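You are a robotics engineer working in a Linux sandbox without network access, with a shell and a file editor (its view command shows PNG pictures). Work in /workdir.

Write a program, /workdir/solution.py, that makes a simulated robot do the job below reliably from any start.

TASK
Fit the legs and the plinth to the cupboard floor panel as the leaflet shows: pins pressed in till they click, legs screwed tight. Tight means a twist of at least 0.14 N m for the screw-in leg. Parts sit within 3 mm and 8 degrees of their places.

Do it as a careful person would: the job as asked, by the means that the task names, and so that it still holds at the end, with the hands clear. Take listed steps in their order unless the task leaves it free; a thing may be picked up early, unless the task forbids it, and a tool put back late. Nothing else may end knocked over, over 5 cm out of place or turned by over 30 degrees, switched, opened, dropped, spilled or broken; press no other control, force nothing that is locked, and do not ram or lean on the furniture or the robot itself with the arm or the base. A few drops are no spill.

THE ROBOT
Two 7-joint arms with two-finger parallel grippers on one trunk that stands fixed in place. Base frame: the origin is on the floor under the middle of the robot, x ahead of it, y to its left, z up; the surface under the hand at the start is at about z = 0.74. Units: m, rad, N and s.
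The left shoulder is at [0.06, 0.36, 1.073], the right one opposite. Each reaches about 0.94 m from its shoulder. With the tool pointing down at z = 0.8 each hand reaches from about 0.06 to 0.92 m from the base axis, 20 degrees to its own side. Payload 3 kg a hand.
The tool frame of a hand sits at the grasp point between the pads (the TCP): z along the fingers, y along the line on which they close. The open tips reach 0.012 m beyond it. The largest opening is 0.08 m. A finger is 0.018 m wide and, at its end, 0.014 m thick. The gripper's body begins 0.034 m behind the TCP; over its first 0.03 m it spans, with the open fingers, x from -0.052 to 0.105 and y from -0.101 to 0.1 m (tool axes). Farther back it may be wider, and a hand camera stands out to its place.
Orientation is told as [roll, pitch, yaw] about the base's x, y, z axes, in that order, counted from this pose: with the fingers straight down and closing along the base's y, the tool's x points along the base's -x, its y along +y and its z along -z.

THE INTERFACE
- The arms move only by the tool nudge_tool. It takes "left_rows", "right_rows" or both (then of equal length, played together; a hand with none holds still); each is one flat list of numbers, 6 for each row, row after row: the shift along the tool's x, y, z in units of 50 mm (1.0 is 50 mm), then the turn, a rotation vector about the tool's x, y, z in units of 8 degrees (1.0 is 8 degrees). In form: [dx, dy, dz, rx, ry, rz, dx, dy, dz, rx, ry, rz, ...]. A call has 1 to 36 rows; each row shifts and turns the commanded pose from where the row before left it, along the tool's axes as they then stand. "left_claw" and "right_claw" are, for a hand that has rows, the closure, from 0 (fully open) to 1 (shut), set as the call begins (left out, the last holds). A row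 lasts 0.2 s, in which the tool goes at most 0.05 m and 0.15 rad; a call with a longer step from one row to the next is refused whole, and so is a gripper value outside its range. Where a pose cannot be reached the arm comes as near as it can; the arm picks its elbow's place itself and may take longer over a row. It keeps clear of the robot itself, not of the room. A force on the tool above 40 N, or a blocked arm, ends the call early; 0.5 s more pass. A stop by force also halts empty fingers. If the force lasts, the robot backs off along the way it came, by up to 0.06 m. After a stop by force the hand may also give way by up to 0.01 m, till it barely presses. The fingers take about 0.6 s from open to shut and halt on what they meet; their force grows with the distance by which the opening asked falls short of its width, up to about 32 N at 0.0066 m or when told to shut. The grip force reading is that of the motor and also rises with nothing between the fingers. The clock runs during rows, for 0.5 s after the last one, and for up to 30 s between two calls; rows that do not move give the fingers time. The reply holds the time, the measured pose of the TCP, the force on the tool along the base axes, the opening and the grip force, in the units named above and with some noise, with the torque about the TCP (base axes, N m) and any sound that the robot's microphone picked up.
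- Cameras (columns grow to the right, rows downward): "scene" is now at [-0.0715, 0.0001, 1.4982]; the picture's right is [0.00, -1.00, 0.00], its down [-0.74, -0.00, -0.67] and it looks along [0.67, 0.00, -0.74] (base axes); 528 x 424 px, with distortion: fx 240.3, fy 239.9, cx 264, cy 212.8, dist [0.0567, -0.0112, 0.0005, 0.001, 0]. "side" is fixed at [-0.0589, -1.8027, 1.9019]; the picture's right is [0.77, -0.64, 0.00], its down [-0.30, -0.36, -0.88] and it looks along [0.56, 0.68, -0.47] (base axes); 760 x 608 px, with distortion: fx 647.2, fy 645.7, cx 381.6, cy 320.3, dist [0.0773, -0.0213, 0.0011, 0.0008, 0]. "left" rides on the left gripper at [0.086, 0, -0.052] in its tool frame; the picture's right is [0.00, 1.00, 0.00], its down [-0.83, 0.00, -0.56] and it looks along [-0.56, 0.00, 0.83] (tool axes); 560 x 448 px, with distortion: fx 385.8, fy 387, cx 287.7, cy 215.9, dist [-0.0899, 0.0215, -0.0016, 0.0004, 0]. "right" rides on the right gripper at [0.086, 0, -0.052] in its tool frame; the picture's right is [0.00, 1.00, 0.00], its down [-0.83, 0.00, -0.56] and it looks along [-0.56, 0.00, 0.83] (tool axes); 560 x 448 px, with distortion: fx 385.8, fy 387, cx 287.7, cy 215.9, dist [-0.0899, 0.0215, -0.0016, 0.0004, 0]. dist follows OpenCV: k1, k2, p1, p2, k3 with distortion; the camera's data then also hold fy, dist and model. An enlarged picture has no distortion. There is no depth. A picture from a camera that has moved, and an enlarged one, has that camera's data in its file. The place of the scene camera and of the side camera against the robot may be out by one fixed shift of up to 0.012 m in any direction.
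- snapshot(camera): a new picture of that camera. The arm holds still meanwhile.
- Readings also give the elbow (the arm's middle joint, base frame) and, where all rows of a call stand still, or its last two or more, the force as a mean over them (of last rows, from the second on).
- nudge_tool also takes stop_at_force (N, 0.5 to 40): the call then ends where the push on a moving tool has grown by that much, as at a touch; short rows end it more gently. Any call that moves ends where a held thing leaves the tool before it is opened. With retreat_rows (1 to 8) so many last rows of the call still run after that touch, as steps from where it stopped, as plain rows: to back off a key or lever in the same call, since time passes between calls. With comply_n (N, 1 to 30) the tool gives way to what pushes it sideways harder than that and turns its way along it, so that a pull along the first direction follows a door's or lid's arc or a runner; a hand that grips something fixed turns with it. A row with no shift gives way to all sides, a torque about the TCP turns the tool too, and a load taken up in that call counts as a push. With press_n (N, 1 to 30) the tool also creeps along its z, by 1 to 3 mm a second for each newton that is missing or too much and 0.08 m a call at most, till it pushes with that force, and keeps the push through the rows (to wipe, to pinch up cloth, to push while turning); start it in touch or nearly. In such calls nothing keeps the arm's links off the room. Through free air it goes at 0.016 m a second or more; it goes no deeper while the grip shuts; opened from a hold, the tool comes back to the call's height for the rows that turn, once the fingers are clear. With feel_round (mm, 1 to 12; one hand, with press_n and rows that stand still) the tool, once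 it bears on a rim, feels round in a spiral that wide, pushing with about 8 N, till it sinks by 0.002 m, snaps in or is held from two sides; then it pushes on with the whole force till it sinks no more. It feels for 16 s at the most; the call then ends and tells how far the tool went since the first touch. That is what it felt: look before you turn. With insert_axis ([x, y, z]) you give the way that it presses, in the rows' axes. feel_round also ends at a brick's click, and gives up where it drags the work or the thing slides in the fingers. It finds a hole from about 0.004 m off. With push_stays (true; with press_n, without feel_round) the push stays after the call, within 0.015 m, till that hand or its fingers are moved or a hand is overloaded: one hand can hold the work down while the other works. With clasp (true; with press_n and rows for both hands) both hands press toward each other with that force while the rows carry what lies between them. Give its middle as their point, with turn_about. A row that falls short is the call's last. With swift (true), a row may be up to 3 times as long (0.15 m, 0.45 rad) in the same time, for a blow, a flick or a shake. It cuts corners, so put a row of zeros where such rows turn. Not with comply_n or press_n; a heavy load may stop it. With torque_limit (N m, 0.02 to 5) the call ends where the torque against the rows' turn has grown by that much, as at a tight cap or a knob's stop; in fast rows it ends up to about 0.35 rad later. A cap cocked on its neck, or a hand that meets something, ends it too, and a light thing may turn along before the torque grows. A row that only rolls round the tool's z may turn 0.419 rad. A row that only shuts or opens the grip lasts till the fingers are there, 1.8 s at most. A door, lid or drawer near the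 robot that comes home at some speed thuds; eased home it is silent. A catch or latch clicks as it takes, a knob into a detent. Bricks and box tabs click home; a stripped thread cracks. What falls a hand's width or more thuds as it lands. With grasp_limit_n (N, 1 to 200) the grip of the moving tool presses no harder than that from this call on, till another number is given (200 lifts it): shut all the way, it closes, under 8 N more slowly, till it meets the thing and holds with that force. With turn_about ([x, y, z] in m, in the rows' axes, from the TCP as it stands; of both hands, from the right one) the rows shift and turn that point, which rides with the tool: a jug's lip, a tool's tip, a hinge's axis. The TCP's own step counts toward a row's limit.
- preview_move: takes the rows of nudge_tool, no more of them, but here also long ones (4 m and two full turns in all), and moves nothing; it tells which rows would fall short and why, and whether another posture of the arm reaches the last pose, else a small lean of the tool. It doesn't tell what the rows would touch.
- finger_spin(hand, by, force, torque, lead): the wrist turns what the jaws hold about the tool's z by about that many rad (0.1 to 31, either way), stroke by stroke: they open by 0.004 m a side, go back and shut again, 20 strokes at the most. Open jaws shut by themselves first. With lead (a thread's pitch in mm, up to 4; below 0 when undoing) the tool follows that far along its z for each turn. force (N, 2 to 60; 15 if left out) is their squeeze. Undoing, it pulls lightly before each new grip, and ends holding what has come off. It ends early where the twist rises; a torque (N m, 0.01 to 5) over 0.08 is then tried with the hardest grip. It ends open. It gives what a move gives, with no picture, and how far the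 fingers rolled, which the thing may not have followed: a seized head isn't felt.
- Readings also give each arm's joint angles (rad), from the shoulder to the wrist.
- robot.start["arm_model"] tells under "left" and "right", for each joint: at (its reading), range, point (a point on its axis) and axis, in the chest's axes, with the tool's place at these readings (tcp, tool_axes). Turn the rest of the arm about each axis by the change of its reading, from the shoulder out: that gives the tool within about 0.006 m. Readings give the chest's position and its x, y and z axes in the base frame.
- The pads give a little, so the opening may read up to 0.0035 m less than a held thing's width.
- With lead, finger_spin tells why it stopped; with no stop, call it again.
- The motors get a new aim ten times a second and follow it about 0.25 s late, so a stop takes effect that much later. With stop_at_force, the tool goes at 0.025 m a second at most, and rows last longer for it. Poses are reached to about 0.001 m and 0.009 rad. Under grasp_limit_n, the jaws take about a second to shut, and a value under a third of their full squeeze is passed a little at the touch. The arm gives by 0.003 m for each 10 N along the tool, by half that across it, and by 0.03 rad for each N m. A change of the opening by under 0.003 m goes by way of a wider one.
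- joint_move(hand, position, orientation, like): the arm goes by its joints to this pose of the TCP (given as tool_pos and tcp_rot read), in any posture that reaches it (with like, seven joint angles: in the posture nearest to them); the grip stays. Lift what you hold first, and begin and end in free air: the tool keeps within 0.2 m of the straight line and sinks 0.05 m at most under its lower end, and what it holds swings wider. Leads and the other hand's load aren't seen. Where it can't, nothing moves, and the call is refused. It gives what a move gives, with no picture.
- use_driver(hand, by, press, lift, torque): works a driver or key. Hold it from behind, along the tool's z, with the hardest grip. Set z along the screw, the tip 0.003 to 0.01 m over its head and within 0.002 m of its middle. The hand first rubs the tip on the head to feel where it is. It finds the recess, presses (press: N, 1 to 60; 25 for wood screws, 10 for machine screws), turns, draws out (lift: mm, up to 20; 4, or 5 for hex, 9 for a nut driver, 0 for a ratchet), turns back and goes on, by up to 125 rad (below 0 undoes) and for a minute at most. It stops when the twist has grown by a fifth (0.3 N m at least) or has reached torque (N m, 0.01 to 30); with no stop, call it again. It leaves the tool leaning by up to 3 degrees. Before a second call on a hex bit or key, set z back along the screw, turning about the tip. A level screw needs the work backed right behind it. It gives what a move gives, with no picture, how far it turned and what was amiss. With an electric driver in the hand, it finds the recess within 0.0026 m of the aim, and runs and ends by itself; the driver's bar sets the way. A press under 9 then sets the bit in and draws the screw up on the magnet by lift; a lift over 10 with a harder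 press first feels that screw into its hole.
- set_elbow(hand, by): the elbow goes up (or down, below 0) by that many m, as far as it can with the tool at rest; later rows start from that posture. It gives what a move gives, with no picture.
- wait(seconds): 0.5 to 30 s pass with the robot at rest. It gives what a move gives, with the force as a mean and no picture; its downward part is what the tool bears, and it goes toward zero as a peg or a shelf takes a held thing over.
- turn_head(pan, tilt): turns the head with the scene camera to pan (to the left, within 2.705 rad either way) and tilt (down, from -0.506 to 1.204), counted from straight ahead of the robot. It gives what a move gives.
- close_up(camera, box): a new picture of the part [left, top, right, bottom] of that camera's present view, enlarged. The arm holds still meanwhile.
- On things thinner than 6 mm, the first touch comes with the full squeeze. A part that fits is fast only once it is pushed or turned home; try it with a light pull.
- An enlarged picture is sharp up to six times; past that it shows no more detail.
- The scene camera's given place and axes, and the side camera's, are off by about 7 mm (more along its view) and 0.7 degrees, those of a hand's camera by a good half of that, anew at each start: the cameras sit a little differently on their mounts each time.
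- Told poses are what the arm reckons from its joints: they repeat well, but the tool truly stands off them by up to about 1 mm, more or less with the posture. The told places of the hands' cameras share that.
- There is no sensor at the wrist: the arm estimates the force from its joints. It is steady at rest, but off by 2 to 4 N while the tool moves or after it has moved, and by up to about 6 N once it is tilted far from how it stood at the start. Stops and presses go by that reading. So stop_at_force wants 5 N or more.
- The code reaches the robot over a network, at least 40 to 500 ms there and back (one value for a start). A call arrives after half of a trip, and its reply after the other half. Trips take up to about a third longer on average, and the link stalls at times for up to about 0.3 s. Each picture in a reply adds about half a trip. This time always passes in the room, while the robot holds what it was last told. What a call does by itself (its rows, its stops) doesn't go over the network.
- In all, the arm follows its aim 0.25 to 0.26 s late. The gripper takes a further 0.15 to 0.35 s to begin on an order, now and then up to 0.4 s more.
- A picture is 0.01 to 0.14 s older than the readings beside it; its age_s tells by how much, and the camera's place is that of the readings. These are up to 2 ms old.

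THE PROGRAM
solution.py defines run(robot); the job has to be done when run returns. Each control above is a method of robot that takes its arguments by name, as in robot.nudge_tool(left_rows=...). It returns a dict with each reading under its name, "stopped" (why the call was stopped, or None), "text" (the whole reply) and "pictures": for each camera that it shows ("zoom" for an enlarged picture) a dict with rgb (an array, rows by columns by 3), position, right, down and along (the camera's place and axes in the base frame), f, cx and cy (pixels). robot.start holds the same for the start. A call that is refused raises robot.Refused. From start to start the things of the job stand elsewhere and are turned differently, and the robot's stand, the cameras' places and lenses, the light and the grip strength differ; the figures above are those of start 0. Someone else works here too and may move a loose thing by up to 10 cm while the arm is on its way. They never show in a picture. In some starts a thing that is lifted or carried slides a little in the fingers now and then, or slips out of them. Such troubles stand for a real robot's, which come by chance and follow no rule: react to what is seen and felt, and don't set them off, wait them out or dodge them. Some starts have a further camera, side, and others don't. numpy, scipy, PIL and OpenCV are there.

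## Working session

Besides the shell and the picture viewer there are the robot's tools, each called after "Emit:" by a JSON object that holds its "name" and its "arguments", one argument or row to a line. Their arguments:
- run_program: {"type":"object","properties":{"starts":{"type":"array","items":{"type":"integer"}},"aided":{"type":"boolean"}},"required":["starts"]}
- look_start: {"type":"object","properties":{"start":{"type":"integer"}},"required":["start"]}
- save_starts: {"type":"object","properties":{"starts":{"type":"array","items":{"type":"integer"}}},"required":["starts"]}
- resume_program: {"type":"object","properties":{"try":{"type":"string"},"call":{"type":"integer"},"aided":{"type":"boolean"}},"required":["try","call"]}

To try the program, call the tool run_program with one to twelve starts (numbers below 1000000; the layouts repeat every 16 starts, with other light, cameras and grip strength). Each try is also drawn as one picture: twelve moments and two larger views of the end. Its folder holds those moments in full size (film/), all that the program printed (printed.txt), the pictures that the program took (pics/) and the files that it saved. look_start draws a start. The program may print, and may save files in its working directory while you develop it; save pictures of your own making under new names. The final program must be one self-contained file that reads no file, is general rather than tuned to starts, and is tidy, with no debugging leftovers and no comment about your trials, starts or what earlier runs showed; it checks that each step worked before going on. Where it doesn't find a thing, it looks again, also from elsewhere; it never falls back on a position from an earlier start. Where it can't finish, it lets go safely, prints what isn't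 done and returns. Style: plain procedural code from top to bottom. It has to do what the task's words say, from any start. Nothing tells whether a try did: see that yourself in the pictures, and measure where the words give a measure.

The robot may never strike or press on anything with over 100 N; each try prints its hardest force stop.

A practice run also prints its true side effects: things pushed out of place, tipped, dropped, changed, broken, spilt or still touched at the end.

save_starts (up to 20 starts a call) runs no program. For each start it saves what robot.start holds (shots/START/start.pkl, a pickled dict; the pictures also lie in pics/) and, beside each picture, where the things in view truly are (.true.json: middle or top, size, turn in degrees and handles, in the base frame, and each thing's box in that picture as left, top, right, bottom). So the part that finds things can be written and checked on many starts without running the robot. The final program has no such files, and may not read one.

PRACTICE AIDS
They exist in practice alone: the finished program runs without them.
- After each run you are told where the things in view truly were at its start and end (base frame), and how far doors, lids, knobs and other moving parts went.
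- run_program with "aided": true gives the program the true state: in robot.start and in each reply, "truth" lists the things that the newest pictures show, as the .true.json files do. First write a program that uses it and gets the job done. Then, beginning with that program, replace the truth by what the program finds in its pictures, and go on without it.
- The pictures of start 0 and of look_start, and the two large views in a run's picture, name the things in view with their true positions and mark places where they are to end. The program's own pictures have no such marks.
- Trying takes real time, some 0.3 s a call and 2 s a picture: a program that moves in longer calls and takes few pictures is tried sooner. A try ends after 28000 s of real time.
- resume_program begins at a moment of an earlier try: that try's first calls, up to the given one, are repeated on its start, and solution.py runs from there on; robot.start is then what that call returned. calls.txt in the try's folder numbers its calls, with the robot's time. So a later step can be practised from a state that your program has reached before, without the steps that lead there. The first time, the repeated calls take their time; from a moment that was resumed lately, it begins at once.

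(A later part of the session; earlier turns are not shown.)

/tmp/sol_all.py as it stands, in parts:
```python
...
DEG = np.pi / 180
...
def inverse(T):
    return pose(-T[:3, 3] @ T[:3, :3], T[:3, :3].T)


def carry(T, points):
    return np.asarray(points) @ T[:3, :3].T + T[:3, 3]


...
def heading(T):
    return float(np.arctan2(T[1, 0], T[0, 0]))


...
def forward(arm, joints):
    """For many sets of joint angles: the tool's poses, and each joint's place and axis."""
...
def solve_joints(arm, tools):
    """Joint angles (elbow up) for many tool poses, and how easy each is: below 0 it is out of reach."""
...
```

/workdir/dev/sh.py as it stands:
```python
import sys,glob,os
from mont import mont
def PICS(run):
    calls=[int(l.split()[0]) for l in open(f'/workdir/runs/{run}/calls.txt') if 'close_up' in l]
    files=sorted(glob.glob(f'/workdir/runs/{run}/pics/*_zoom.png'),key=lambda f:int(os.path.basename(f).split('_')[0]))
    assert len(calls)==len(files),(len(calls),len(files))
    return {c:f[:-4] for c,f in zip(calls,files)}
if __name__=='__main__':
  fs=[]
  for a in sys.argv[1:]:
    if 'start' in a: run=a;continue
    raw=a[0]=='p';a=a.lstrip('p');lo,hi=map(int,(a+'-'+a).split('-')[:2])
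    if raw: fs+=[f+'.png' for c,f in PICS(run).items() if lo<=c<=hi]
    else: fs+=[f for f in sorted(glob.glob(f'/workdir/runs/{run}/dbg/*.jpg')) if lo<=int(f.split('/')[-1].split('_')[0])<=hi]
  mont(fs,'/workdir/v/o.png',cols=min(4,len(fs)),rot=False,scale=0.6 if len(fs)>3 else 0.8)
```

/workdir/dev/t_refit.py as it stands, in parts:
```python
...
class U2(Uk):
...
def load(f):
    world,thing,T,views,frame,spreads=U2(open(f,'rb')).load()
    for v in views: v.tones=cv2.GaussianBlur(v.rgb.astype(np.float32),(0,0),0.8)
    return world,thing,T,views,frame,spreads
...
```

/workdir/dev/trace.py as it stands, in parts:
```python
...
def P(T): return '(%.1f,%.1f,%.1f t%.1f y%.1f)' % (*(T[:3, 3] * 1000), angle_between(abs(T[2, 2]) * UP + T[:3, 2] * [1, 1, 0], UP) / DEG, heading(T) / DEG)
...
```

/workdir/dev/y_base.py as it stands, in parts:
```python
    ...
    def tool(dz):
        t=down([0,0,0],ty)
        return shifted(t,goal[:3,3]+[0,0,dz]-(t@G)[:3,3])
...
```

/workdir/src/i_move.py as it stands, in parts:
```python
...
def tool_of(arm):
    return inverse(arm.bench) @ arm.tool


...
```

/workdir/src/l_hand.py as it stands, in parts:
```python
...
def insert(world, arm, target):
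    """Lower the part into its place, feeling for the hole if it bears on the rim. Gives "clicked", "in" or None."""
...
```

```bash
cd /workdir; cat dev/trace.py dev/ov.sh dev/lg.sh; cat src/f_view.py
```

```text
# ================================================================ development tracing
import pickle, time, os, io, traceback
np.set_printoptions(precision=1, suppress=True, linewidth=220)
OUT = open('log.txt', 'w'); STATE = Record(calls=0, world=None, robot=None, t0=time.time(), pics=0, step=0, last=None)
os.makedirs('dbg', exist_ok=True)
def say(*a): print(*a, file=OUT, flush=True)
def P(T): return '(%.1f,%.1f,%.1f t%.1f y%.1f)' % (*(T[:3, 3] * 1000), angle_between(abs(T[2, 2]) * UP + T[:3, 2] * [1, 1, 0], UP) / DEG, heading(T) / DEG)
def D(A, B): return str(pose_step(inverse(A) @ B) / np.repeat([MM, DEG], 3))
class Proxy:
    def __init__(s, robot): s.r = robot; s.start = robot.start; s.Refused = robot.Refused
    def __getattr__(s, name):
        def call(**kw):
            r = getattr(s.r, name)(**kw); STATE.calls += 1; STATE.last = r
            if name == 'close_up': return r
            hand = kw.get('hand') or ('left' if 'left_rows' in kw else 'right')
            odd = [l[:200] for l in r['text'].split('\n') if l and not l.startswith(('left_', 'right_', 'chest', 'head ', 'time', 'truth', 'left joints', 'right joints'))]
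            opts = {k.replace(hand + '_', ''): (len(v) // 6 if 'rows' in k else round(v, 2) if isinstance(v, float) else v) for k, v in kw.items() if k not in ('hand', 'insert_axis')}
            w = STATE.world; arm = w and w.arms[hand == 'right']
            where = P(inverse(arm.bench) @ told_tool(r, hand)) if arm else ''
            say('    #%d %.0fs' % (STATE.calls, r['time']), hand[0], name[:6], ' '.join('%s=%s' % kv for kv in opts.items()), where, 'F', np.array(r[hand + '_wrist_force']), 'o%.1f' % (r[hand + '_opening'] * 1000), ' | '.join(odd))
            return r
        return call
class Pk(pickle.Pickler):
    def persistent_id(s, o):
        if isinstance(o, Proxy): return 'robot'
        if isinstance(o, Record) and any(o is k for k in KINDS): return o.name
        for i, g in enumerate(g for _, gs in GOALS for g in gs):
            if o is g: return str(i)
        if isinstance(o, dict) and STATE.world and o is STATE.world.grasps: return 'grasps'
class Uk(pickle.Unpickler):
    def persistent_load(s, n): return [g for _, gs in GOALS for g in gs][int(n)] if n.isdigit() else STATE.robot if n == 'robot' else grasp_tables() if n == 'grasps' else {k.name: k for k in KINDS}[n]
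def draw(v, items, name):
    im = (255 * (v.rgb[..., ::-1] / 255.) ** (1 / 1.4)).astype(np.uint8)
    for n, (shape, T) in enumerate(items):
        p, w = visible_edges(shape, (inverse(T) @ v.camera)[:3, 3])
        for u in project(v, carry(T, p)):
            if 0 <= u[0] < im.shape[1] - 2 and 0 <= u[1] < im.shape[0] - 2: im[int(u[1] + .5):int(u[1] + 2.5), int(u[0] + .5):int(u[0] + 2.5)] = [(0, 255, 255), (255, 0, 255)][n]
    cv2.imwrite('dbg/%s.jpg' % name, im)
def wrap(name, before=None, after=None):
    f = globals()[name]
    def g(*a, **k):
        if before: before(*a, **k)
        r = f(*a, **k)
        if after: after(r, *a, **k)
        return r
    globals()[name] = g
def a_refit(r, world, thing, T, views, frame, spreads, *x):
    if thing.fitted and T is not thing.pose and mismatch(thing.kind, T, thing.pose)[1] > 0.01: return
    say('  refit', thing.kind.name, 'grade %.2f' % r[1], P(r[0]), 'moved', pose_step(inverse(frame) @ r[0] @ inverse(T) @ frame) / np.repeat([MM, DEG], 3))
    for i, v in list(enumerate(views))[-2:]:
        if not hasattr(v, 'tag'): v.tag = '%03d_%s%d' % (STATE.calls, thing.kind.name, i)
        if r[1] > getattr(v, 'best', -9) or thing is not v.arm.held: v.best = r[1]; draw(v, [(thing.kind, r[0])], v.tag)
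    if r[1] < 0.6:
        with open('dbg/%03d_refit.pkl' % STATE.calls, 'wb') as f: Pk(f).dump((world, thing, T, [Record(**{**vars(v), 'tones': None}) for v in views], frame, spreads))
wrap('refit', None, a_refit)
def a_route(r, world, things, goals, spare=()):
    if len(spare): return
    if r is None: return say('ROUTE none', [(t.kind.name, P(t.pose)) for t in things])
    G = world.grasps[r.thing.kind.name]
    say('ROUTE', r.thing.kind.name, P(r.thing.pose), r.arm.hand, 'c%.1f' % r.cost, 'tool', P(r.start @ G.approach[r.grasp]), 'mis%d w%d' % (angle_between(-G.tool[r.grasp][:3, 2], UP) / DEG, G.width[r.grasp] * 1000), 'HAND' * (r.meeting is not None), 'PARK' * (r.goal is None), '->', P(r.target), 'real %.0f cpu %.0f' % (time.time() - STATE.t0, time.process_time()))
wrap('next_route', None, a_route)
def b_adv(world, kind, goals):
    with open('dbg/state%03d.pkl' % STATE.calls, 'wb') as f: Pk(f).dump(world)
    say('STATE', STATE.calls)
wrap('advance', b_adv)
wrap('find_bench', lambda w: setattr(STATE, 'world', w))
wrap('calibrate', None, lambda r, arm, v: say('CAL', arm.hand, round(r, 2), pose_step(arm.mount) * 1000, P(arm.bench)))
wrap('take_stock', None, lambda r, w, *a: say('STOCK', r, ' '.join('%s%s%.2f' % (t.kind.name[:2], P(t.pose), t.grade) for t in w.things if not t.fitted and not hasattr(t, 'told') and not setattr(t, 'told', 1))))
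wrap('forget', lambda w, t, *a: say('FORGET', t.kind.name, P(t.pose)))
wrap('measure_grip', None, lambda r, w, arm, *a: say('  grip', pose_step(arm.grip @ DOWNWARD)[:3] * 1000, 'axis', arm.grip[:3, 2] * 100))
wrap('line_up', None, lambda r, w, arm, T: say('  lineup mouth', P(r[0]), 'seat', P(r[1])))
wrap('insert', None, lambda r, w, arm, T: say('INSERT', r))
wrap('press', None, lambda r, arm, *a, **k: arm.held and say('  held at', P(arm.held.pose)))
wrap('seated', None, lambda r, kind, T, goal: say('SEATED', r, kind.name, D(goal, T)))
_init = Setback.__init__
Setback.__init__ = lambda s, *a: (say('SETBACK', *a), Exception.__init__(s, *a))[1]
_run = run
def run(robot):
    STATE.robot = Proxy(robot)
    try:
        if 'arm_model' in robot.start and robot.start['time'] < 0.5: _run(STATE.robot)
        else:
            path = open('/workdir/dev/resume.txt').read().strip()
            STATE.world = world = Uk(open(path, 'rb')).load(); STATE.calls = int(path[-7:-4])
            vars(world).setdefault('ready', True); vars(world).setdefault('missed', []); vars(world).setdefault('ghosts', [])
            if os.path.exists('/workdir/dev/extra.py'): exec(open('/workdir/dev/extra.py').read(), globals(), dict(world=world))
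            else:
                assemble(world)
                for arm in world.arms: withdraw(world, arm)
    except Exception:
        say('CRASH', traceback.format_exc()); print('CRASH')
    say('END real %.0f cpu %.0f calls %d' % (time.time() - STATE.t0, time.process_time(), STATE.calls))
#!/bin/sh
# ov.sh run : short overview, only what is out of the ordinary
for d in /workdir/runs/$1*; do echo "== $(basename $d)"; python - $d/log.txt <<'P'
import sys,re
out=[];call=0
for l in open(sys.argv[1]):
    l=l.rstrip()
    m=re.match(r'    #(\d+)',l)
    if m:
        call=m.group(1)
        if re.search('thud|crack|left the|no longer',l): out.append('[%s %s]'%(call,l.split('|')[-1][-60:]))
        if 'feel_round' in l: out.append('feel')
        continue
    if l.startswith('ROUTE none'): out.append('NOROUTE')
    elif l.startswith('ROUTE'): out.append('%s:%s%s%s'%(call,l.split()[1][:3],'H'*('HAND' in l),'P'*('PARK' in l)))
    elif l.startswith('INSERT None'): out.append('miss')
    elif l.startswith('SETBACK'): out.append('<%s %s>'%(call,l[8:70]))
    elif l.startswith('STOCK') and 'False' in l: out.append('STOCK-False')
    elif l.startswith(('END','CRASH')): out.append(l)
    elif l.startswith('SEATED False'): out.append(l)
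print(' '.join(out))
P
done
#!/bin/sh
# lg.sh run from to : log lines between two call numbers
awk -v a=$2 -v b=$3 '/^    #/{n=substr($1,2)+0} /^STATE/{n=$2+1} n>=a&&n<=b' /workdir/runs/$1/log.txt | sed -e 's/stops so far: [0-9]*, the hardest at [0-9]* N//; s/the [a-z]* tool went since the first touch/went/; s/nudge_ //; s/stop_at_force/saf/; s/stopped in row \([0-9]*\) ([a-z]* hand): the force on the tool changed.*/STOP row \1/; s/^    #/#/; s/  */ /g' | cut -c1-${4:-200}
# ---------------------------------------------------------------- pictures, the panel and the cameras' true places

def make_view(arm, picture):
    view = Record(arm=arm, rgb=picture["rgb"], f=picture["f"], centre=np.array([picture["cx"], picture["cy"]]),
                  tones=cv2.GaussianBlur(picture["rgb"].astype(np.float32), (0, 0), 0.8), told=told_camera(picture),
                  fingers=Record(solids=finger_blocks(arm.opening), cuts=[]))
    place_view(view)
    return view


def place_view(view):
    """Set the poses of the view's camera and hand in the bench frame."""
    told = inverse(view.arm.bench) @ view.told
    view.camera, view.tool = told @ view.arm.mount, told @ inverse(view.arm.lens)


def white_mask(view):
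    """The bright colourless surfaces of a picture."""
    least = view.tones.min(axis=2)
    shade = view.tones / np.median(view.tones[least >= np.percentile(least, 80)], axis=0)
    least, most = shade.min(axis=2), shade.max(axis=2)
    pale = cv2.GaussianBlur(np.clip(least - 1.5 * (most - least), 0, None), (0, 0), 1)
    mask = (pale > 0.5 * np.percentile(pale, 92)).astype(np.float32)
    return cv2.morphologyEx(mask, cv2.MORPH_OPEN, np.ones((7, 7)))


def locate_panel(view, height):
    """The panel's rough pose in a view from above, and how well it fits (1 at best)."""
    cell = 3 * MM
    ticks = np.arange(-110, 111) * cell
    plain = np.stack(np.meshgrid(ticks, ticks, [0.0], indexing="ij"), -1)[:, :, 0]
    corner = np.r_[view.camera[:2, 3], height]
    uv = project(view, plain + corner)
    seen = np.where(in_frame(view, uv), 2 * sample(white_mask(view), uv) - 1, 0).astype(np.float32)
    patch = plain[35:-35, 35:-35]
    best = (0, None)
    for yaw in np.arange(-40, 41, 2) * DEG:
        flat = carry(turn(2, -yaw), patch)[..., :2]
        gap = np.maximum(PANEL.lo[:2] - flat, flat - PANEL.hi[:2]).max(axis=-1)
        pattern = np.where(gap < 0, 1.0, -1.0) * (gap < 18 * MM) * np.where(gap > -18 * MM, 1, 0.2)
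        score = cv2.filter2D(seen, -1, pattern / abs(pattern).sum(), borderType=cv2.BORDER_CONSTANT)
        at = np.unravel_index(score.argmax(), score.shape)
        if score[at] > best[0]:
            best = (float(score[at]), pose(plain[at] + corner) @ turn(2, yaw))
    return best[::-1]


def calibrate(arm, views):
    """Fit the panel's pose and the camera's place on its mount to views of the panel. Gives the share of edges met."""
    outline, face = make_shape(PANEL.solids, edge_spacing=4, skin_spacing=20), Record(**vars(PANEL))
    for shape in (outline, face):
        shape.edges, shape.ways = (a[shape.edges[:, 2] > -0.1 * MM] for a in (shape.edges, shape.ways))
    masks = [Record(**{**vars(v), "tones": cv2.blur(np.dstack([200 * white_mask(v)] * 3), (3, 3))}) for v in views]
    stiffness = np.r_[np.zeros(6), 4 / np.array([4 * MM] * 3 + [0.008] * 3) ** 2]
    for reach in (30, 20, 14, 10, 7, 5, 3, 2, 1.5, 1.5):
        shape, shown = (outline, masks) if reach > 2 else (face, views)
        matches = [m for m in (match_edges(shape, np.eye(4), v, reach * MM, []) for v in shown) if m]
        for width in (0.6, 0.45, 0.3):
            normal, right = np.diag(stiffness + 100.0), stiffness * np.r_[np.zeros(6), pose_step(arm.mount)]
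            terms = [edge_terms(m, np.eye(4), width * reach * MM) for m in matches]
            for t in terms:
                slopes = np.c_[t.by_thing, t.by_camera]
                normal += slopes.T * t.weight @ slopes
                right += slopes.T * t.weight @ t.misfit
            change = -np.linalg.solve(normal, right)
            arm.bench, arm.mount = arm.bench @ step_pose(change[:6]), arm.mount @ step_pose(change[6:])
            for v in views + masks:
                place_view(v)
    spots = np.stack(np.meshgrid(np.linspace(-0.12, 0.09, 15), np.linspace(-0.13, 0.13, 15), 0.0), -1).reshape(1, -1, 3)
    arm.white = np.median(np.vstack([sample(v.tones, project(v, spots))[in_frame(v, project(v, spots))]
                                     for v in views]), axis=0)
    return float(np.minimum(np.concatenate([t.support for t in terms]) / 0.5, 1).mean()) if matches else 0.0
```

```bash
cd /workdir; dev/lg.sh 019_start19 196 230 330
```

```text
#196 464s r rows=6 (-219.2,-87.3,33.1 t60.1 y10.5) F [-1.8 -0.7 1.2] o20.5 
 refit pin grade 0.93 (-171.6,-79.9,-1.6 t0.2 y0.1) moved [ 0.2 -0.2 -0. 0. -0.2 0.1]
#198 465s r rows=2 (-218.1,-88.3,33.1 t60.1 y9.6) F [-0.6 -0.8 0.5] o20.5 
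#199 467s r rows=2 (-218.3,-88.1,34.5 t60.1 y9.6) F [-0.9 -0.2 0.9] o20.5 
#200 468s r rows=2 (-218.6,-88.6,33.7 t60.1 y9.6) F [-1.2 -0.2 1.5] o20.5 
#201 470s r rows=4 saf=9 (-187.3,-82.1,15.1 t60.1 y9.6) F [ 0.1 -0.6 0.3] o20.5 
#202 471s r rows=2 saf=9 (-180.6,-81.5,11.4 t60.1 y9.7) F [-1.5 -3. 0.8] o20.5 
#203 473s r rows=1 claw=1.0 (-180.4,-81.3,11.2 t60.1 y10.5) F [ 0.6 -1.4 -0.1] o12.3 
#204 475s r rows=5 saf=16 (-180.0,-81.4,44.0 t60.1 y10.5) F [-0.7 -1.5 0.6] o12.3 
#205 476s r rows=4 (-180.1,-80.9,73.1 t60.1 y10.6) F [-0.3 -1.6 0.6] o12.3 
 refit pin grade 0.98 (-171.5,-79.8,60.3 t0.4 y-0.1) moved [ 0.4 -0. 0.2 0. 0.4 0.1]
 refit pin grade 0.98 (-171.3,-79.8,61.2 t2.0 y-0.3) moved [ 0.9 -0. -0.3 0. 1.9 0.4]
 grip [-6.2 -0.1 14.3] axis [ 86.2 0.4 -50.7]
#207 483s r rows=23 (-103.8,-228.1,53.2 t59.7 y70.9) F [-2.3 -0.3 2.9] o12.3 
 refit pin grade 0.99 (-101.2,-220.1,40.6 t0.3 y60.2) moved [ 0. 0. -0.1 0. 0.2 0. ]
 refit pin grade 0.99 (-101.0,-220.1,41.1 t1.4 y60.5) moved [ 0.3 0.1 -0.4 -0. 1.2 -0.5]
 grip [-6.1 -0.1 14.2] axis [ 86. 0.5 -51.1]
#209 484s r rows=2 (-103.5,-228.2,45.0 t59.4 y70.6) F [-1. 0.5 1.8] o12.3 
#210 485s r rows=2 (-103.2,-228.4,45.4 t59.4 y70.6) F [-1.8 0.4 1.6] o12.3 
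#211 487s r rows=4 saf=5 (-102.4,-228.7,37.3 t59.4 y71.0) F [-2.3 0.4 3.5] o12.3 the right forearm leant on something, up to 29 N
#212 489s r rows=2 claw=0.75 (-101.8,-229.0,36.1 t59.2 y70.9) F [-1.7 0.1 2.5] o20.3 the right forearm leant on something, up to 28 N
#213 491s r rows=6 (-116.5,-265.3,57.6 t59.2 y70.5) F [-2. 0.5 0.7] o20.3 the right forearm leant on something, up to 19 N
 refit pin grade 0.93 (-99.8,-221.4,24.6 t0.1 y58.3) moved [ 0.2 -1.4 -0.2 0. -0.1 -1.7]
STATE 214
ROUTE pin (-99.8,-221.4,24.6 t0.1 y58.3) right c2.1 tool (-99.8,-221.4,40.6 t0.0 y-80.0) mis0 w13 -> (24.5,105.0,4.3 t0.0 y-100.0) real 510 cpu 87
#215 498s r rows=36 claw=0.74 (-105.9,-238.8,115.9 t24.1 y-168.5) F [-0.7 -0.7 0.4] o20.3 right hand out of reach, approached as far as the arm can: row 22 (row 22: joint 5, 6, 7 at its end (1 is at the shoulder); short by 0.003 m and 0.105 rad)
#216 499s r rows=18 claw=0.74 (-106.1,-237.9,115.8 t24.1 y-168.2) F [-1.3 -1.4 0.9] o20.3 right hand out of reach, approached as far as the arm can: row 2 (row 2: joint 5, 6, 7 at its end (1 is at the shoulder); short by 0.002 m and 0.105 rad)
#217 500s r rows=18 claw=0.74 (-106.0,-237.0,116.7 t24.1 y-168.2) F [-1.8 -0.6 2.1] o20.3 right hand out of reach, approached as far as the arm can: row 2 (row 2: joint 5, 6, 7 at its end (1 is at the shoulder); short by 0.002 m and 0.105 rad)
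SETBACK the right hand doesn't reach its aim
#218 502s r wait seconds=0.5 (-106.0,-237.1,116.6 t24.1 y-168.2) F [-2.6 -0.6 1.6] o20.3 
#219 503s r wait seconds=0.5 (-106.0,-237.0,116.6 t24.1 y-168.2) F [-2.8 -0.6 1.9] o20.3 
#220 504s r rows=5 (-109.0,-243.1,129.5 t24.3 y-168.2) F [-1.3 0.4 2.2] o20.3 right hand out of reach, approached as far as the arm can: row 2 (row 2: joint 5, 6, 7 at its end (1 is at the shoulder); short by 0.016 m and 0.017 rad)
STATE 220
ROUTE pin (-99.8,-221.4,24.6 t0.1 y58.3) right c2.1 tool (-99.8,-221.4,40.6 t0.0 y-80.0) mis0 w13 -> (24.5,105.0,4.3 t0.0 y-100.0) real 518 cpu 89
#221 507s r rows=18 claw=0.74 (-108.4,-241.1,129.6 t24.3 y-168.2) F [-2.3 0.2 0.1] o20.3 right hand out of reach, approached as far as the arm can: row 2 (row 2: joint 5, 6, 7 at its end (1 is at the shoulder); short by 0.001 m and 0.105 rad)
#222 508s r rows=18 claw=0.74 (-108.6,-240.3,130.5 t24.3 y-168.2) F [-1.6 -0.8 1.2] o20.3 right hand out of reach, approached as far as the arm can: row 2 (row 2: joint 5, 6, 7 at its end (1 is at the shoulder); short by 0.001 m and 0.105 rad)
#223 509s r rows=18 claw=0.74 (-107.9,-239.2,130.4 t24.3 y-168.2) F [-2.4 0.1 0.6] o20.3 right hand out of reach, approached as far as the arm can: row 2 (row 2: joint 5, 6, 7 at its end (1 is at the shoulder); short by 0.001 m and 0.105 rad)
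SETBACK the right hand doesn't reach its aim
#224 511s r wait seconds=0.5 (-107.9,-239.2,130.5 t24.3 y-168.2) F [-2.5 -0.4 0.1] o20.3 
#225 512s r wait seconds=0.5 (-107.9,-239.2,130.5 t24.3 y-168.2) F [-2.5 -0.7 -0.1] o20.3 
#226 513s r rows=5 (-110.4,-242.2,136.9 t25.0 y-168.3) F [-2.8 -1.5 -0.1] o20.3 right hand out of reach, approached as far as the arm can: row 1 (row 1: joint 5, 6, 7 at its end (1 is at the shoulder); short by 0.008 m and 0.0 rad)
STATE 226
ROUTE pin (-99.8,-221.4,24.6 t0.1 y58.3) right c2.1 tool (-99.8,-221.4,40.6 t0.0 y-80.0) mis0 w13 -> (24.5,105.0,4.3 t0.0 y-100.0) real 524 cpu 91
#227 516s r rows=18 claw=0.74 (-110.3,-241.2,138.0 t25.0 y-168.3) F [-2.6 -0.4 0. ] o20.3 right hand out of reach, approached as far as the arm can: row 2 (row 2: joint 5, 6, 7 at its end (1 is at the shoulder); short by 0.001 m and 0.105 rad)
#228 517s r rows=18 claw=0.74 (-109.2,-240.0,138.0 t25.0 y-168.3) F [-2.2 0.5 1.3] o20.3 right hand out of reach, approached as far as the arm can: row 2 (row 2: joint 5, 6, 7 at its end (1 is at the shoulder); short by 0.001 m and 0.105 rad)
#229 518s r rows=18 claw=0.74 (-109.6,-239.1,139.0 t25.0 y-168.3) F [-1.1 -0.4 0.4] o20.3 right hand out of reach, approached as far as the arm can: row 2 (row 2: joint 5, 6, 7 at its end (1 is at the shoulder); short by 0.001 m and 0.105 rad)
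SETBACK the right hand doesn't reach its aim
#230 520s r wait seconds=0.5 (-109.6,-239.1,138.9 t25.0 y-168.3) F [-2. -0.7 0.3] o20.3 
```

```bash
cd /workdir; dev/lg.sh 019_start16 205 240 220; ls runs | tail -12
```

```text
#205 491s l rows=3 press_n=26 (27.1,104.7,22.3 t14.4 y-177.9) F [-8.5 4.8 22.1] o12.5 heard: snap
 held at (24.4,104.4,6.2 t0.7 y-168.3)
#206 492s l rows=1 (27.0,104.7,22.4 t14.2 y-177.7) F [ 0.3 1. -2.4] o12.5 
INSERT clicked
#207 494s l rows=2 claw=0.75 (26.9,104.5,23.5 t14.2 y-177.7) F [ 0.5 1.3 -0.2] o20.5 
#208 496s l rows=6 (38.0,104.4,67.2 t14.2 y-177.7) F [-0.6 -1.2 -0.1] o20.5 
STATE 208
ROUTE pin (-126.1,-360.4,-1.7 t0.9 y-13.9) right c6.3 tool (-126.5,-363.0,16.0 t15.0 y-100.0) mis14 w13 -> (-24.5,105.0,4.3 t0.0 y-80.0) real 517 cpu 85
#209 504s l rows=15 (-242.8,390.7,289.0 t0.1 y-180.0) F [0.7 0.5 0.8] o20.5 
#210 509s r rows=16 claw=0.74 (-128.7,-374.3,129.2 t15.2 y-99.7) F [-1.1 -0.7 2.6] o20.9 
 refit pin grade 0.92 (-126.5,-360.0,-1.6 t0.1 y0.0) moved [-0.4 0.5 0.1 0.1 0.1 0. ]
#212 511s r rows=6 (-128.9,-374.3,59.5 t15.1 y-99.8) F [ 0.1 -0.4 2.8] o20.9 
 refit pin grade 0.94 (-126.5,-360.0,-1.6 t0.4 y-0.1) moved [ 0. -0. 0. 0.3 -0. -0.1]
#214 513s r rows=2 (-128.9,-374.3,59.6 t15.1 y-99.8) F [ 0.2 -0.7 2.7] o20.9 
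#215 515s r rows=4 saf=9 (-127.0,-364.2,23.3 t15.4 y-100.2) F [ 0.7 -0.8 3.2] o20.9 
#216 517s r rows=2 saf=9 (-126.6,-363.9,19.9 t15.5 y-100.2) F [-0.3 -0.3 2.9] o20.9 STOP row 2
#217 518s r rows=3 (-129.4,-374.0,59.2 t15.4 y-100.2) F [-0.5 -0.5 0.4] o20.9 
SETBACK the right hand got no hold of a pin
FORGET pin (-126.5,-360.0,-1.6 t0.4 y-0.1)
#218 520s r wait seconds=0.5 (-129.3,-373.9,59.2 t15.4 y-100.2) F [-0.5 -0.2 0.7] o20.9 
#219 521s r wait seconds=0.5 (-129.3,-373.9,59.2 t15.4 y-100.2) F [-0.5 -0.2 0.8] o20.9 
#220 523s r rows=5 (-131.0,-386.2,102.7 t15.4 y-100.2) F [0.2 0.4 0.2] o20.9 
#221 529s r rows=21 claw=0.0 (-87.1,-349.2,208.8 t11.8 y14.9) F [-0.1 -0.9 0. ] o79.8 
#223 537s r rows=35 claw=0.0 (-161.8,-341.4,208.8 t12.0 y149.9) F [ 0.9 -0.7 1.6] o79.8 
#225 543s r rows=22 claw=0.0 (-125.9,-400.4,209.1 t11.9 y-90.3) F [ 0.2 -0.5 0.1] o79.8 
STOCK True pi(-126.2,-360.3,-1.7 t0.4 y6.5)0.95
STATE 226
ROUTE pin (-126.2,-360.3,-1.7 t0.4 y6.5) right c6.8 tool (-125.2,-363.1,17.4 t15.0 y-70.0) mis14 w13 -> (-24.5,105.0,4.3 t0.0 y-110.0) real 549 cpu 91
#227 552s r rows=10 claw=0.74 (-121.5,-373.9,130.6 t14.8 y-69.9) F [-0.2 -1. 0.4] o21.3 
 refit pin grade 0.95 (-126.4,-360.1,-1.7 t0.1 y-0.0) moved [-0.2 0.2 0. 0.1 -0. -0. ]
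#229 554s r rows=6 (-121.8,-373.7,61.0 t15.1 y-69.9) F [ 0.5 -0.1 1.7] o21.3 
 refit pin grade 0.94 (-126.6,-360.1,-1.8 t0.3 y-0.0) moved [-0.3 0. -0.2 0.2 0.2 -0. ]
#231 556s r rows=2 (-121.9,-373.7,61.0 t15.1 y-69.9) F [0.1 0.2 1.6] o21.3 
#232 557s r rows=2 (-121.2,-374.7,60.6 t15.5 y-70.0) F [ 0. -0.1 2.1] o21.3 
#233 558s r rows=2 (-121.2,-374.5,60.7 t15.5 y-70.0) F [-0.1 0.2 2.2] o21.3 
#234 560s r rows=4 saf=9 (-124.2,-364.9,24.8 t15.5 y-69.9) F [-1.3 -2.2 0.6] o21.3 
#235 562s r rows=2 saf=9 (-125.5,-364.1,19.9 t15.6 y-69.9) F [-0.7 -1.2 2.8] o21.3 STOP row 2
#236 563s r rows=3 (-121.0,-374.0,60.8 t15.3 y-69.9) F [ 0.6 0. -0.1] o21.3 
SETBACK the right hand got no hold of a pin
FORGET pin (-126.6,-360.1,-1.8 t0.3 y-0.0)
#237 564s r wait seconds=0.5 (-121.1,-373.9,60.6 t15.5 y-69.9) F [0.7 0.1 0.4] o21.3 
#238 566s r wait seconds=0.5 (-121.1,-374.0,60.6 t15.5 y-69.9) F [0.6 0. 0.4] o21.3 
#239 568s r rows=5 (-117.3,-385.4,104.2 t15.5 y-69.9) F [ 0.9 -1.4 0.1] o21.3 
#240 573s r rows=18 claw=0.0 (-88.1,-349.3,208.5 t12.0 y14.9) F [ 1.2 -1. -0.1] o79.8 
017_start16
017_start24
018_start16
018_start24
019_start16
019_start17
019_start18
019_start19
019_start20
019_start21
019_start22
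019_start23
```

```bash
cd /workdir; grep -h -o "the [a-z]* [a-z ]*leant on[^|]*" runs/*/log.txt | sort | uniq -c; grep -l "leant" runs/*/log.txt runs/*/*.txt | sort -u; grep -h "    #" runs/01[5-9]*/log.txt | sed -e 's/.* o[0-9.]* //' | sed -e 's/[0-9.-]\+/N/g' | sort | uniq -c | sort -rn | head -30
```

```text
      1 the right forearm leant on something, up to 19 N
      1 the right forearm leant on something, up to 28 N
      1 the right forearm leant on something, up to 29 N
runs/019_start19/log.txt
   3229 
    189 stops so far: N, the hardest at N N
     75 stopped in row N (left hand): the force on the tool changed by as much as was asked; the commanded pose now lies on the row's line, as far along as the tool got
     55 stopped in row N (right hand): the force on the tool changed by as much as was asked; the commanded pose now lies on the row's line, as far along as the tool got
     33 heard: snap
     26 the right tool went since the first touch: [N, N, N] | stopped in row N (right hand): it sank and bears again, or is held from two sides; the commanded pose is now the measured one
     26 right hand out of reach, approached as far as the arm can: row N (row N: joint N, N, N at its end (N is at the shoulder); short by N m and N rad)
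     17 the left tool went since the first touch: [N, N, N] | stopped in row N (left hand): it sank and bears again, or is held from two sides; the commanded pose is now the measured one
     12 stops so far: N, the hardest at N N | stopped in row N (left hand): the force on the tool changed by as much as was asked; the commanded pose now lies on the row's line, as far along as the tool got
      6 the right tool went since the first touch: [N, N, N]
      5 the left tool went since the first touch: [N, N, N]
      5 fingers rolled: N | strokes: N | stopped: the twist at the wrist rose to the torque asked for
      5 fingers rolled: N | strokes: N
      4 the left tool went since the first touch: [N, N, N] | stops so far: N, the hardest at N N | stopped in row N (left hand): it sank and bears again, or is held from two sides; the commanded pose is now the measured one
      4 stops so far: N, the hardest at N N | stopped in row N (right hand): the force on the tool changed by as much as was asked; the commanded pose now lies on the row's line, as far along as the tool got
      3 the right forearm leant on something, up to N N
      3 the left tool went since the first touch: [N, N, N] | stops so far: N, the hardest at N N
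      3 fingers rolled: N | strokes: N | stopped: the grip shut on nothing
      2 the right tool went since the first touch: [N, N, N] | stops so far: N, the hardest at N N | stopped in row N (right hand): it sank and bears again, or is held from two sides; the commanded pose is now the measured one
      2 the right tool went since the first touch: [N, N, N] | stops so far: N, the hardest at N N
      2 the left tool went since the first touch: [N, N, N] | heard: snap | stopped in row N (left hand): it sank and bears again, or is held from two sides; the commanded pose is now the measured one
      2 stops so far: N, the hardest at N N | stopped in row N (left hand): the force on the tool passed its limit at N N (the readings are from after the stop); the commanded pose is now the measured one
      1 the left tool went since the first touch: [N, N, N] | stops so far: N, the hardest at N N | stopped in row N (left hand): the force on the tool passed its limit at N N (the readings are from after the stop); the commanded pose is now the measured one
      1 stops so far: N, the hardest at N N | stopped in row N (right hand): the force on the tool passed its limit at N N (the readings are from after the stop); the commanded pose is now the measured one
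      1 stopped in row N (left hand): the held thing left the tool; the commanded pose is now the measured one
      1 heard: thud
      1 heard: snap | stops so far: N, the hardest at N N
      1 heard: pop
      1 fingers rolled: N | strokes: N | stopped: the jaws are shut, and hold nothing
```

```bash
cd /workdir; ls runs/019_start19 runs/019_start19/film; python - <<'E'
import pickle
s=pickle.load(open('shots/0/start.pkl','rb'))
import numpy as np
np.set_printoptions(precision=3,suppress=True)
for k,v in s['arm_model']['right'].items(): print(k, np.array(v))
print([k for k in s])
E
grep -n "^21[0-9]" runs/019_start19/calls.txt | cut -c1-200
```

```text
runs/019_start19:
calls.txt
dbg
film
film.png
log.txt
pics
printed.txt
solution.py

runs/019_start19/film:
00_0s.png
01_25s.png
02_54s.png
03_75s.png
04_106s.png
05_130s.png
06_209s.png
07_251s.png
08_312s.png
09_370s.png
10_473s.png
11_550s.png
at [ 0.133 -0.032  0.108  2.148  0.004  1.026  0.239]
range [[-2.862  2.862]
 [-1.728  1.728]
 [-2.862  2.862]
 [ 0.105  3.037]
 [-2.862  2.862]
 [-0.576  3.124]
 [-3.648  2.077]]
point [[ 0.06  -0.36   0.   ]
 [ 0.06  -0.36   0.   ]
 [ 0.05  -0.361  0.316]
 [ 0.13  -0.342  0.319]
 [ 0.491 -0.254  0.19 ]
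 [ 0.491 -0.254  0.19 ]
 [ 0.576 -0.233  0.083]]
axis [[ 0.     0.     1.   ]
 [-0.132  0.991  0.   ]
 [-0.032 -0.004  1.   ]
 [-0.239  0.971 -0.004]
 [ 0.831  0.202 -0.519]
 [-0.237  0.972  0.   ]
 [ 0.     0.    -1.   ]]
slides [False False False False False False False]
tcp [ 0.576 -0.233 -0.017]
tool_axes [[-1.  0.  0.]
 [ 0.  1.  0.]
 [ 0.  0. -1.]]
['stopped', 'text', 'time', 'left_tool_pos', 'left_tcp_rot', 'left_wrist_force', 'left_wrist_torque', 'left_opening', 'left_finger_force', 'left_joint angles', 'left_elbow', 'right_tool_pos', 'right_tcp_rot', 'right_wrist_force', 'right_wrist_torque', 'right_opening', 'right_finger_force', 'right_joint angles', 'right_elbow', 'chest position', 'chest axes', 'head pan, tilt', 'pictures', 'arm_model']
210:210 485.4 s nudge_tool
211:211 487.1 s nudge_tool
212:212 488.7 s nudge_tool
213:213 490.7 s nudge_tool
214:214 491.0 s close_up
215:215 497.8 s nudge_tool
216:216 499.0 s nudge_tool
217:217 500.2 s nudge_tool
218:218 501.6 s wait
219:219 502.9 s wait
```

```bash
cd /workdir; cat dev/common.py | head -60; cat dev/t_ik.py; cat dev/t_search.py | head -14
```

```text
import sys,pickle,glob,json,time,os
import numpy as np, cv2
np.set_printoptions(precision=4,suppress=True,linewidth=200)
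sys.path.insert(0,'/workdir/dev')
from mont import mont
def load(names=None):
    g={}
    fs=sorted(glob.glob('/workdir/src/*.py')) if names is None else [f'/workdir/src/{n}.py' for n in names]
    src=''.join(open(f).read() for f in fs)
    open('/tmp/sol_all.py','w').write(src)
    exec(compile(src,'/tmp/sol_all.py','exec'),g)
    return g
SURVEYS=list(range(14))
def survey(g,s,cal=True):
    """arms and views of a recorded survey"""
    d=pickle.load(open(glob.glob(f'/workdir/runs/00[89]_start{s}/survey.pkl')[0],'rb'))
    st=pickle.load(open(f'/workdir/shots/{s}/start.pkl','rb'))
    arms={h:g['make_arm'](g['Record'](start=st),h) for h in ('left','right')}
    if cal:
        c=pickle.load(open('/workdir/dev/cals.pkl','rb'))[s]
        for h in arms:
            for k,v in c[h].items(): setattr(arms[h],k,v)
    views=[]
    for e in d['log']:
        v=g['make_view'](arms[e['hand']],e['pic']);v.tag=e['tag'];v.truth=e['truth'];views.append(v)
    return arms,views
def overlay(g,v,items,k=1,gain=1.3):
    im=(255*(v.rgb[...,::-1]/255.)**(1/gain)).astype(np.uint8)
    im=cv2.resize(im,None,fx=k,fy=k,interpolation=cv2.INTER_CUBIC)
    for n,(shape,T) in enumerate(items):
        p,w=g['visible_edges'](shape,(g['inverse'](T)@v.camera)[:3,3])
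        uv=(g['project'](v,g['carry'](T,p))+0.5)*k-0.5
        for u in uv:
            if 0<=u[0]<im.shape[1]-1 and 0<=u[1]<im.shape[0]-1: im[int(round(u[1])),int(round(u[0]))]=[(0,0,255),(0,255,255),(255,0,255),(255,255,0)][n%4]
    return im
def dims(g,build,p,cases,steps=(2,1,0.5,0.25),free=None,spacing=4):
    """coordinate search on the gradient across the edges; cases: (view,T)"""
    def score(p):
        sh=g['make_shape'](*build(*p),edge_spacing=spacing,skin_spacing=50);tot=0;n=0
        for v,T in cases:
            pts,w=g['visible_edges'](sh,(g['inverse'](T)@v.camera)[:3,3])
            if not len(pts): continue
            uv=g['project'](v,g['carry'](T,pts));al=g['unit'](g['project'](v,g['carry'](T,pts+1e-4*w))-uv);nr=np.c_[-al[:,1],al[:,0]]
            ok=g['in_frame'](v,uv)
            if ok.sum()==0: continue
            d=np.linalg.norm(g['sample'](v.tones,(uv+nr*0.8)[None])-g['sample'](v.tones,(uv-nr*0.8)[None]),axis=-1)[0]
            tot+=np.sqrt(d[ok]).sum();n+=ok.sum()
        return tot/max(n,1)
    p=np.array(p,float);best=score(p)
    for st in steps:
        for rep in range(3):
            ch=False
            for i in (free if free is not None else range(len(p))):
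                for sg in (1,-1):
                    while True:
                        q=p.copy();q[i]+=sg*st;sc=score(q)
                        if sc>best: best,p,ch=sc,q,True
                        else: break
            if not ch: break
    return p,best
from common import *
globals().update(load(['a_head','b_shape','c_arm','d_edge']))
rb=Record(start=pickle.load(open('shots/15/start.pkl','rb')))
for h,p,yaw,pitch,q in (('left',[0.7021,0.307,0.9224],0,0.55,[0.017, 0.846, 0.084, 1.133, -0.016, 1.712, 0.096]),('left',[0.5804,-0.0907,1.0402],1.3,0.2,[0.614, 0.412, 0.07, 1.611, 0.175, 1.045, 1.901]),('right',[0.5804,0.0507,1.0402],-1.3,0.2,[0.604, 0.337, 0.023, 1.717, 0.213, 1.028, 1.827])):
    a=make_arm(rb,h);T=pose(p)@turn(2,yaw)@turn(1,pitch)@DOWNWARD
    print(solve_joints(a,T[None]),q,(forward(a,np.array([q]))[0][0,:3,3]-p)*1000)
t=time.time();Ts=np.array([pose([x,-0.36,0.78])@DOWNWARD for x in np.linspace(0.2,0.9,500)]);j,e=solve_joints(a,Ts);print(time.time()-t,Ts[e>0,0,3].min(),Ts[e>0,0,3].max(),a.lens)
# t_search.py run refit-call lo hi [x y]: replay a search; the world comes from a refit/state pickle, views from pics lo..hi
import sys;sys.path.insert(0,'/workdir/dev')
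from t_refit import *
import json,re
from sh import PICS
def views_of(run,world,lo,hi):
    hand={};h='l'
    for l in open(f'/workdir/runs/{run}/log.txt'):
        m=re.match(r'    #(\d+) \d+s (\w)',l)
        if m: hand[int(m.group(1))]=m.group(2)
    out=[]
    for n in range(lo,hi+1):
        f=PICS(run).get(n,'none')
        if os.path.exists(f+'.png'):
```

View /workdir/runs/019_start19/film/10_473s.png

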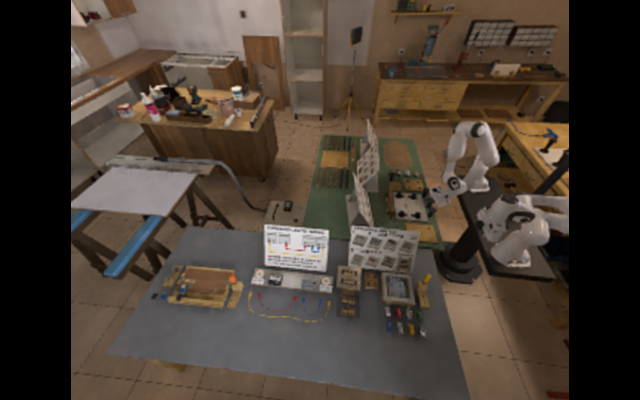

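```bash
cd /workdir; export OMP_NUM_THREADS=1 OPENBLAS_NUM_THREADS=1; cat dev/t_refit.py | head -14; cat > dev/t_arm.py <<'E'
import sys;sys.path.insert(0,'/workdir/dev')
from t_refit import *
E
sed -n 1,30p dev/t_plan.py
```

```text
import sys,glob,os
os.chdir('/tmp')
src=''.join(open(f).read() for f in sorted(glob.glob('/workdir/src/*.py')))
exec(src); exec(open('/workdir/dev/trace.py').read().split('def wrap(')[0])
GT=None
class U2(Uk):
    def persistent_load(s,n): return None if n in('robot','grasps') else Uk.persistent_load(s,n)
def load(f):
    world,thing,T,views,frame,spreads=U2(open(f,'rb')).load()
    for v in views: v.tones=cv2.GaussianBlur(v.rgb.astype(np.float32),(0,0),0.8)
    return world,thing,T,views,frame,spreads
if __name__=='__main__':
  _l=likeness; _f=fit_pose; got={}
  def likeness(*a): got['l']=_l(*a); return got['l']
from common import *
g=load();globals().update(g)
K={k.name:k for k in (SOCKET,PIN,CLIP,LEG,PLINTH)}
if '-c' in sys.argv:
    _nr=g['next_route']
    def nr(world,things,goals,blocked=()):
        if blocked: b=blocked[-1];print('   blocked',b.thing.kind.name,(b.thing.pose[:3,3]*1000).round(),'->',(b.target[:3,3]*1000).round(),'c%.1f'%b.cost,b.arm.hand,[(t.kind.name,(t.pose[:3,3]*1000).round()) for t in b.blockers])
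        return _nr(world,things,goals,blocked)
    g['next_route']=next_route=nr
t0=time.time();GR=grasp_tables()
if '-g' in sys.argv: print('tables %.1f'%(time.time()-t0),{k:(len(v.cost),int((v.cost<9).sum())) for k,v in GR.items()},len(BODY_CLOUD),len(FINGER_CLOUD))
def tl(T): return '%d'%round(angle_between(T[:3,2],UP)/DEG)
for s in [int(a) for a in sys.argv[1:] if a[0]!='-']:
    d=pickle.load(open(glob.glob(f'/workdir/runs/01[12]_start{s}/survey.pkl')[0],'rb'))
    arms=[make_arm(Record(start=d['start']),h) for h in HANDS];c=pickle.load(open('cals2.pkl','rb'))[s]
    for a in arms: vars(a).update(c[a.hand])
    th,edge=pickle.load(open(f'w/things{s}.pkl','rb'))
    world=Record(arms=arms,ground=fixed_heights(edge),grasps=GR,failed=[],things=[Record(kind=K[n],pose=T,fitted=False,moves=0,doubts=0) for n,T,gr in th])
    t0=time.time();out=[]
    for kind,goals in GOALS:
        goals=list(goals);n=0
        while goals and n<12:
            n+=1;r=next_route(world,[t for t in world.things if t.kind is kind and not t.fitted],goals)
            if not r: out.append('STUCK %s'%kind.name);break
            t=r.thing;G=GR[t.kind.name];p=t.pose[:3,3]*1000
            lean=angle_between(-(r.start@G.approach[r.grasp])[:3,2],UP)/DEG;mis=angle_between(-G.tool[r.grasp][:3,2],UP)/DEG
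            if r.cost>2.5 or r.goal is None or '-v' in sys.argv:
                out.append('%s(%d,%d t%s)%s c%.1f lean%d mis%d w%d%s%s'%(t.kind.name,p[0],p[1],tl(t.pose),r.arm.hand[0].upper(),r.cost,lean,mis,G.width[r.grasp]*1000,' HAND' if r.meeting is not None else '',' PARK(%d,%d,%d t%s)'%(*(r.target[:3,3]*1000),tl(r.target)) if r.goal is None else ''))
            t.pose=r.target;t.moves+=1
            if r.goal is not None: t.fitted=True;goals=[x for x in goals if x is not r.goal]
```

```bash
cd /workdir; export OMP_NUM_THREADS=1 OPENBLAS_NUM_THREADS=1; cat > dev/t_arm.py <<'E'
import sys;sys.path.insert(0,'/workdir/dev')
from t_refit import *
np.set_printoptions(precision=2)
for n in (214,220):
    w=U2(open('/workdir/runs/019_start19/dbg/state%d.pkl'%n,'rb')).load(); a=w.arms[1]
    print('joints',a.joints,'own',solve_joints(a,a.tool[None]))
    for s in (1,-1):
      for q in [a.joints]:
        pass
    q=a.joints.copy()
    T,pl,ax=forward(a,q[None]); print('tool err',(T[0,:3,3]-a.tool[:3,3])*1000); print(carry(inverse(a.bench),pl[0])*1000, P(tool_of(a)), a.bench[:3,3], heading(a.bench)/DEG)
print([(t.kind.name,P(t.pose)) for t in w.things if not t.fitted])
E
python dev/t_arm.py; python - <<'E'
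import json
d=json.load(open('/workdir/shots/3/pics/000_scene.true.json'))
print(type(d))
for t in (d if isinstance(d,list) else d.get('things',d)): print(str(t)[:230])
E
```

```text
joints [-1.08  1.15  0.78  2.02 -2.51 -0.51 -2.42] own (array([[-0.22,  0.4 ,  0.11,  2.44,  1.59,  0.95,  0.35]]), array([0.48]))
tool err [0.18 0.23 0.32]
[[-581.12 -339.83  316.56]
 [-581.12 -339.83  316.56]
 [-445.6  -594.64  445.18]
 [-383.06 -588.42  391.79]
 [-133.6  -484.53  106.72]
 [-133.6  -484.53  106.72]
 [-145.98 -346.57  108.59]] (-117.0,-265.9,57.2 t59.1 y70.3) [ 0.64 -0.02  0.76] -0.09332592198964197
joints [-0.47  0.52  0.52  1.98 -2.87 -0.57 -3.64] own (array([[ 0.08,  0.11,  0.1 ,  2.52,  0.92,  0.45, -0.89]]), array([0.4]))
tool err [-0.3  0.  -0.1]
[[-581.12 -339.83  316.56]
 [-581.12 -339.83  316.56]
 [-440.41 -411.09  590.35]
 [-366.54 -402.5   554.7 ]
 [ -55.07 -345.27  322.33]
 [ -55.07 -345.27  322.33]
 [-124.14 -281.57  220.55]] (-109.0,-243.1,129.5 t24.3 y-168.2) [ 0.64 -0.02  0.76] -0.09332592198964197
[('plinth', '(154.7,0.2,-18.0 t0.2 y0.0)'), ('leg', '(-154.5,-139.0,4.1 t0.2 y-25.2)'), ('leg', '(-161.8,84.9,3.8 t0.4 y-15.4)'), ('leg', '(-171.9,-17.9,3.9 t0.4 y9.5)'), ('leg', '(105.1,-321.5,3.9 t0.4 y73.1)'), ('clip', '(111.1,241.8,-17.3 t0.1 y-138.9)'), ('clip', '(222.1,214.0,-17.1 t0.2 y-90.0)'), ('pin', '(204.0,-108.3,-2.4 t1.3 y11.0)'), ('pin', '(-99.8,-221.4,24.6 t0.1 y58.3)')]
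<class 'dict'>
{'name': 'leg socket', 'centre': [0.525, 0.286, 0.767], 'size': [0.056, 0.075, 0.045], 'yaw': -86.0, 'tilt': 0, 'foot_top_z': [0.745, 0.79], 'box': [363, 273, 377, 284]}
{'name': 'leg socket', 'centre': [0.525, 0.197, 0.767], 'size': [0.056, 0.075, 0.045], 'yaw': -95.0, 'tilt': 0, 'foot_top_z': [0.745, 0.79], 'box': [364, 261, 378, 271]}
{'name': 'leg socket', 'centre': [0.633, 0.284, 0.767], 'size': [0.056, 0.075, 0.045], 'yaw': -93.0, 'tilt': 0, 'foot_top_z': [0.745, 0.79], 'box': [345, 268, 357, 278]}
{'name': 'leg socket', 'centre': [0.632, 0.199, 0.767], 'size': [0.056, 0.075, 0.045], 'yaw': -84.0, 'tilt': 0, 'foot_top_z': [0.745, 0.79], 'box': [345, 256, 358, 266]}
{'name': 'grey ring clip', 'centre': [0.761, 0.229, 0.747], 'size': [0.047, 0.069, 0.014], 'yaw': 131.0, 'tilt': 0, 'foot_top_z': [0.74, 0.754], 'box': [324, 256, 335, 264]}
{'name': 'grey ring clip', 'centre': [0.864, 0.205, 0.747], 'size': [0.047, 0.069, 0.014], 'yaw': 180.0, 'tilt': 0, 'foot_top_z': [0.74, 0.754], 'box': [309, 248, 317, 259]}
{'name': 'short oak plinth', 'centre': [0.797, -0.02, 0.789], 'size': [0.296, 0.034, 0.098], 'yaw': -90.0, 'tilt': 0, 'foot_top_z': [0.74, 0.838], 'box': [324, 206, 337, 248]}
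{'name': 'orange locking pin', 'centre': [0.516, -0.32, 0.759], 'size': [0.014, 0.014, 0.028], 'yaw': -9.0, 'tilt': 0, 'foot_top_z': [0.745, 0.773]}
{'name': 'orange locking pin', 'centre': [0.733, -0.196, 0.754], 'size': [0.014, 0.014, 0.028], 'yaw': 71.0, 'tilt': 0, 'foot_top_z': [0.74, 0.768]}
{'name': 'orange locking pin', 'centre': [0.47, -0.101, 0.754], 'size': [0.014, 0.014, 0.028], 'yaw': 24.0, 'tilt': 0, 'foot_top_z': [0.74, 0.768]}
{'name': 'screw-in leg', 'centre': [0.487, -0.159, 0.784], 'size': [0.056, 0.056, 0.088], 'yaw': -171.0, 'tilt': 0, 'foot_top_z': [0.74, 0.828], 'box': [377, 214, 386, 227]}
{'name': 'screw-in leg', 'centre': [0.469, -0.038, 0.784], 'size': [0.056, 0.056, 0.088], 'yaw': -107.0, 'tilt': 0, 'foot_top_z': [0.74, 0.828], 'box': [378, 228, 389, 240]}
{'name': 'screw-in leg', 'centre': [0.48, 0.065, 0.784], 'size': [0.056, 0.056, 0.088], 'yaw': 50.0, 'tilt': 0, 'foot_top_z': [0.74, 0.828], 'box': [377, 240, 387, 254]}
{'name': 'screw-in leg', 'centre': [0.746, -0.341, 0.784], 'size': [0.056, 0.056, 0.088], 'yaw': 99.0, 'tilt': 0, 'foot_top_z': [0.74, 0.828], 'box': [340, 189, 349, 202]}
{'name': 'repair wax', 'centre': [0.51, -0.45, 0.751], 'size': [0.052, 0.052, 0.023], 'yaw': -82.0, 'tilt': 0, 'foot_top_z': [0.74, 0.763], 'box': [373, 193, 381, 200]}
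{'name': 'peg carton', 'centre': [0.59, -0.45, 0.753], 'size': [0.066, 0.044, 0.026], 'yaw': -95.0, 'tilt': 0, 'foot_top_z': [0.74, 0.766], 'box': [361, 190, 370, 199]}
```

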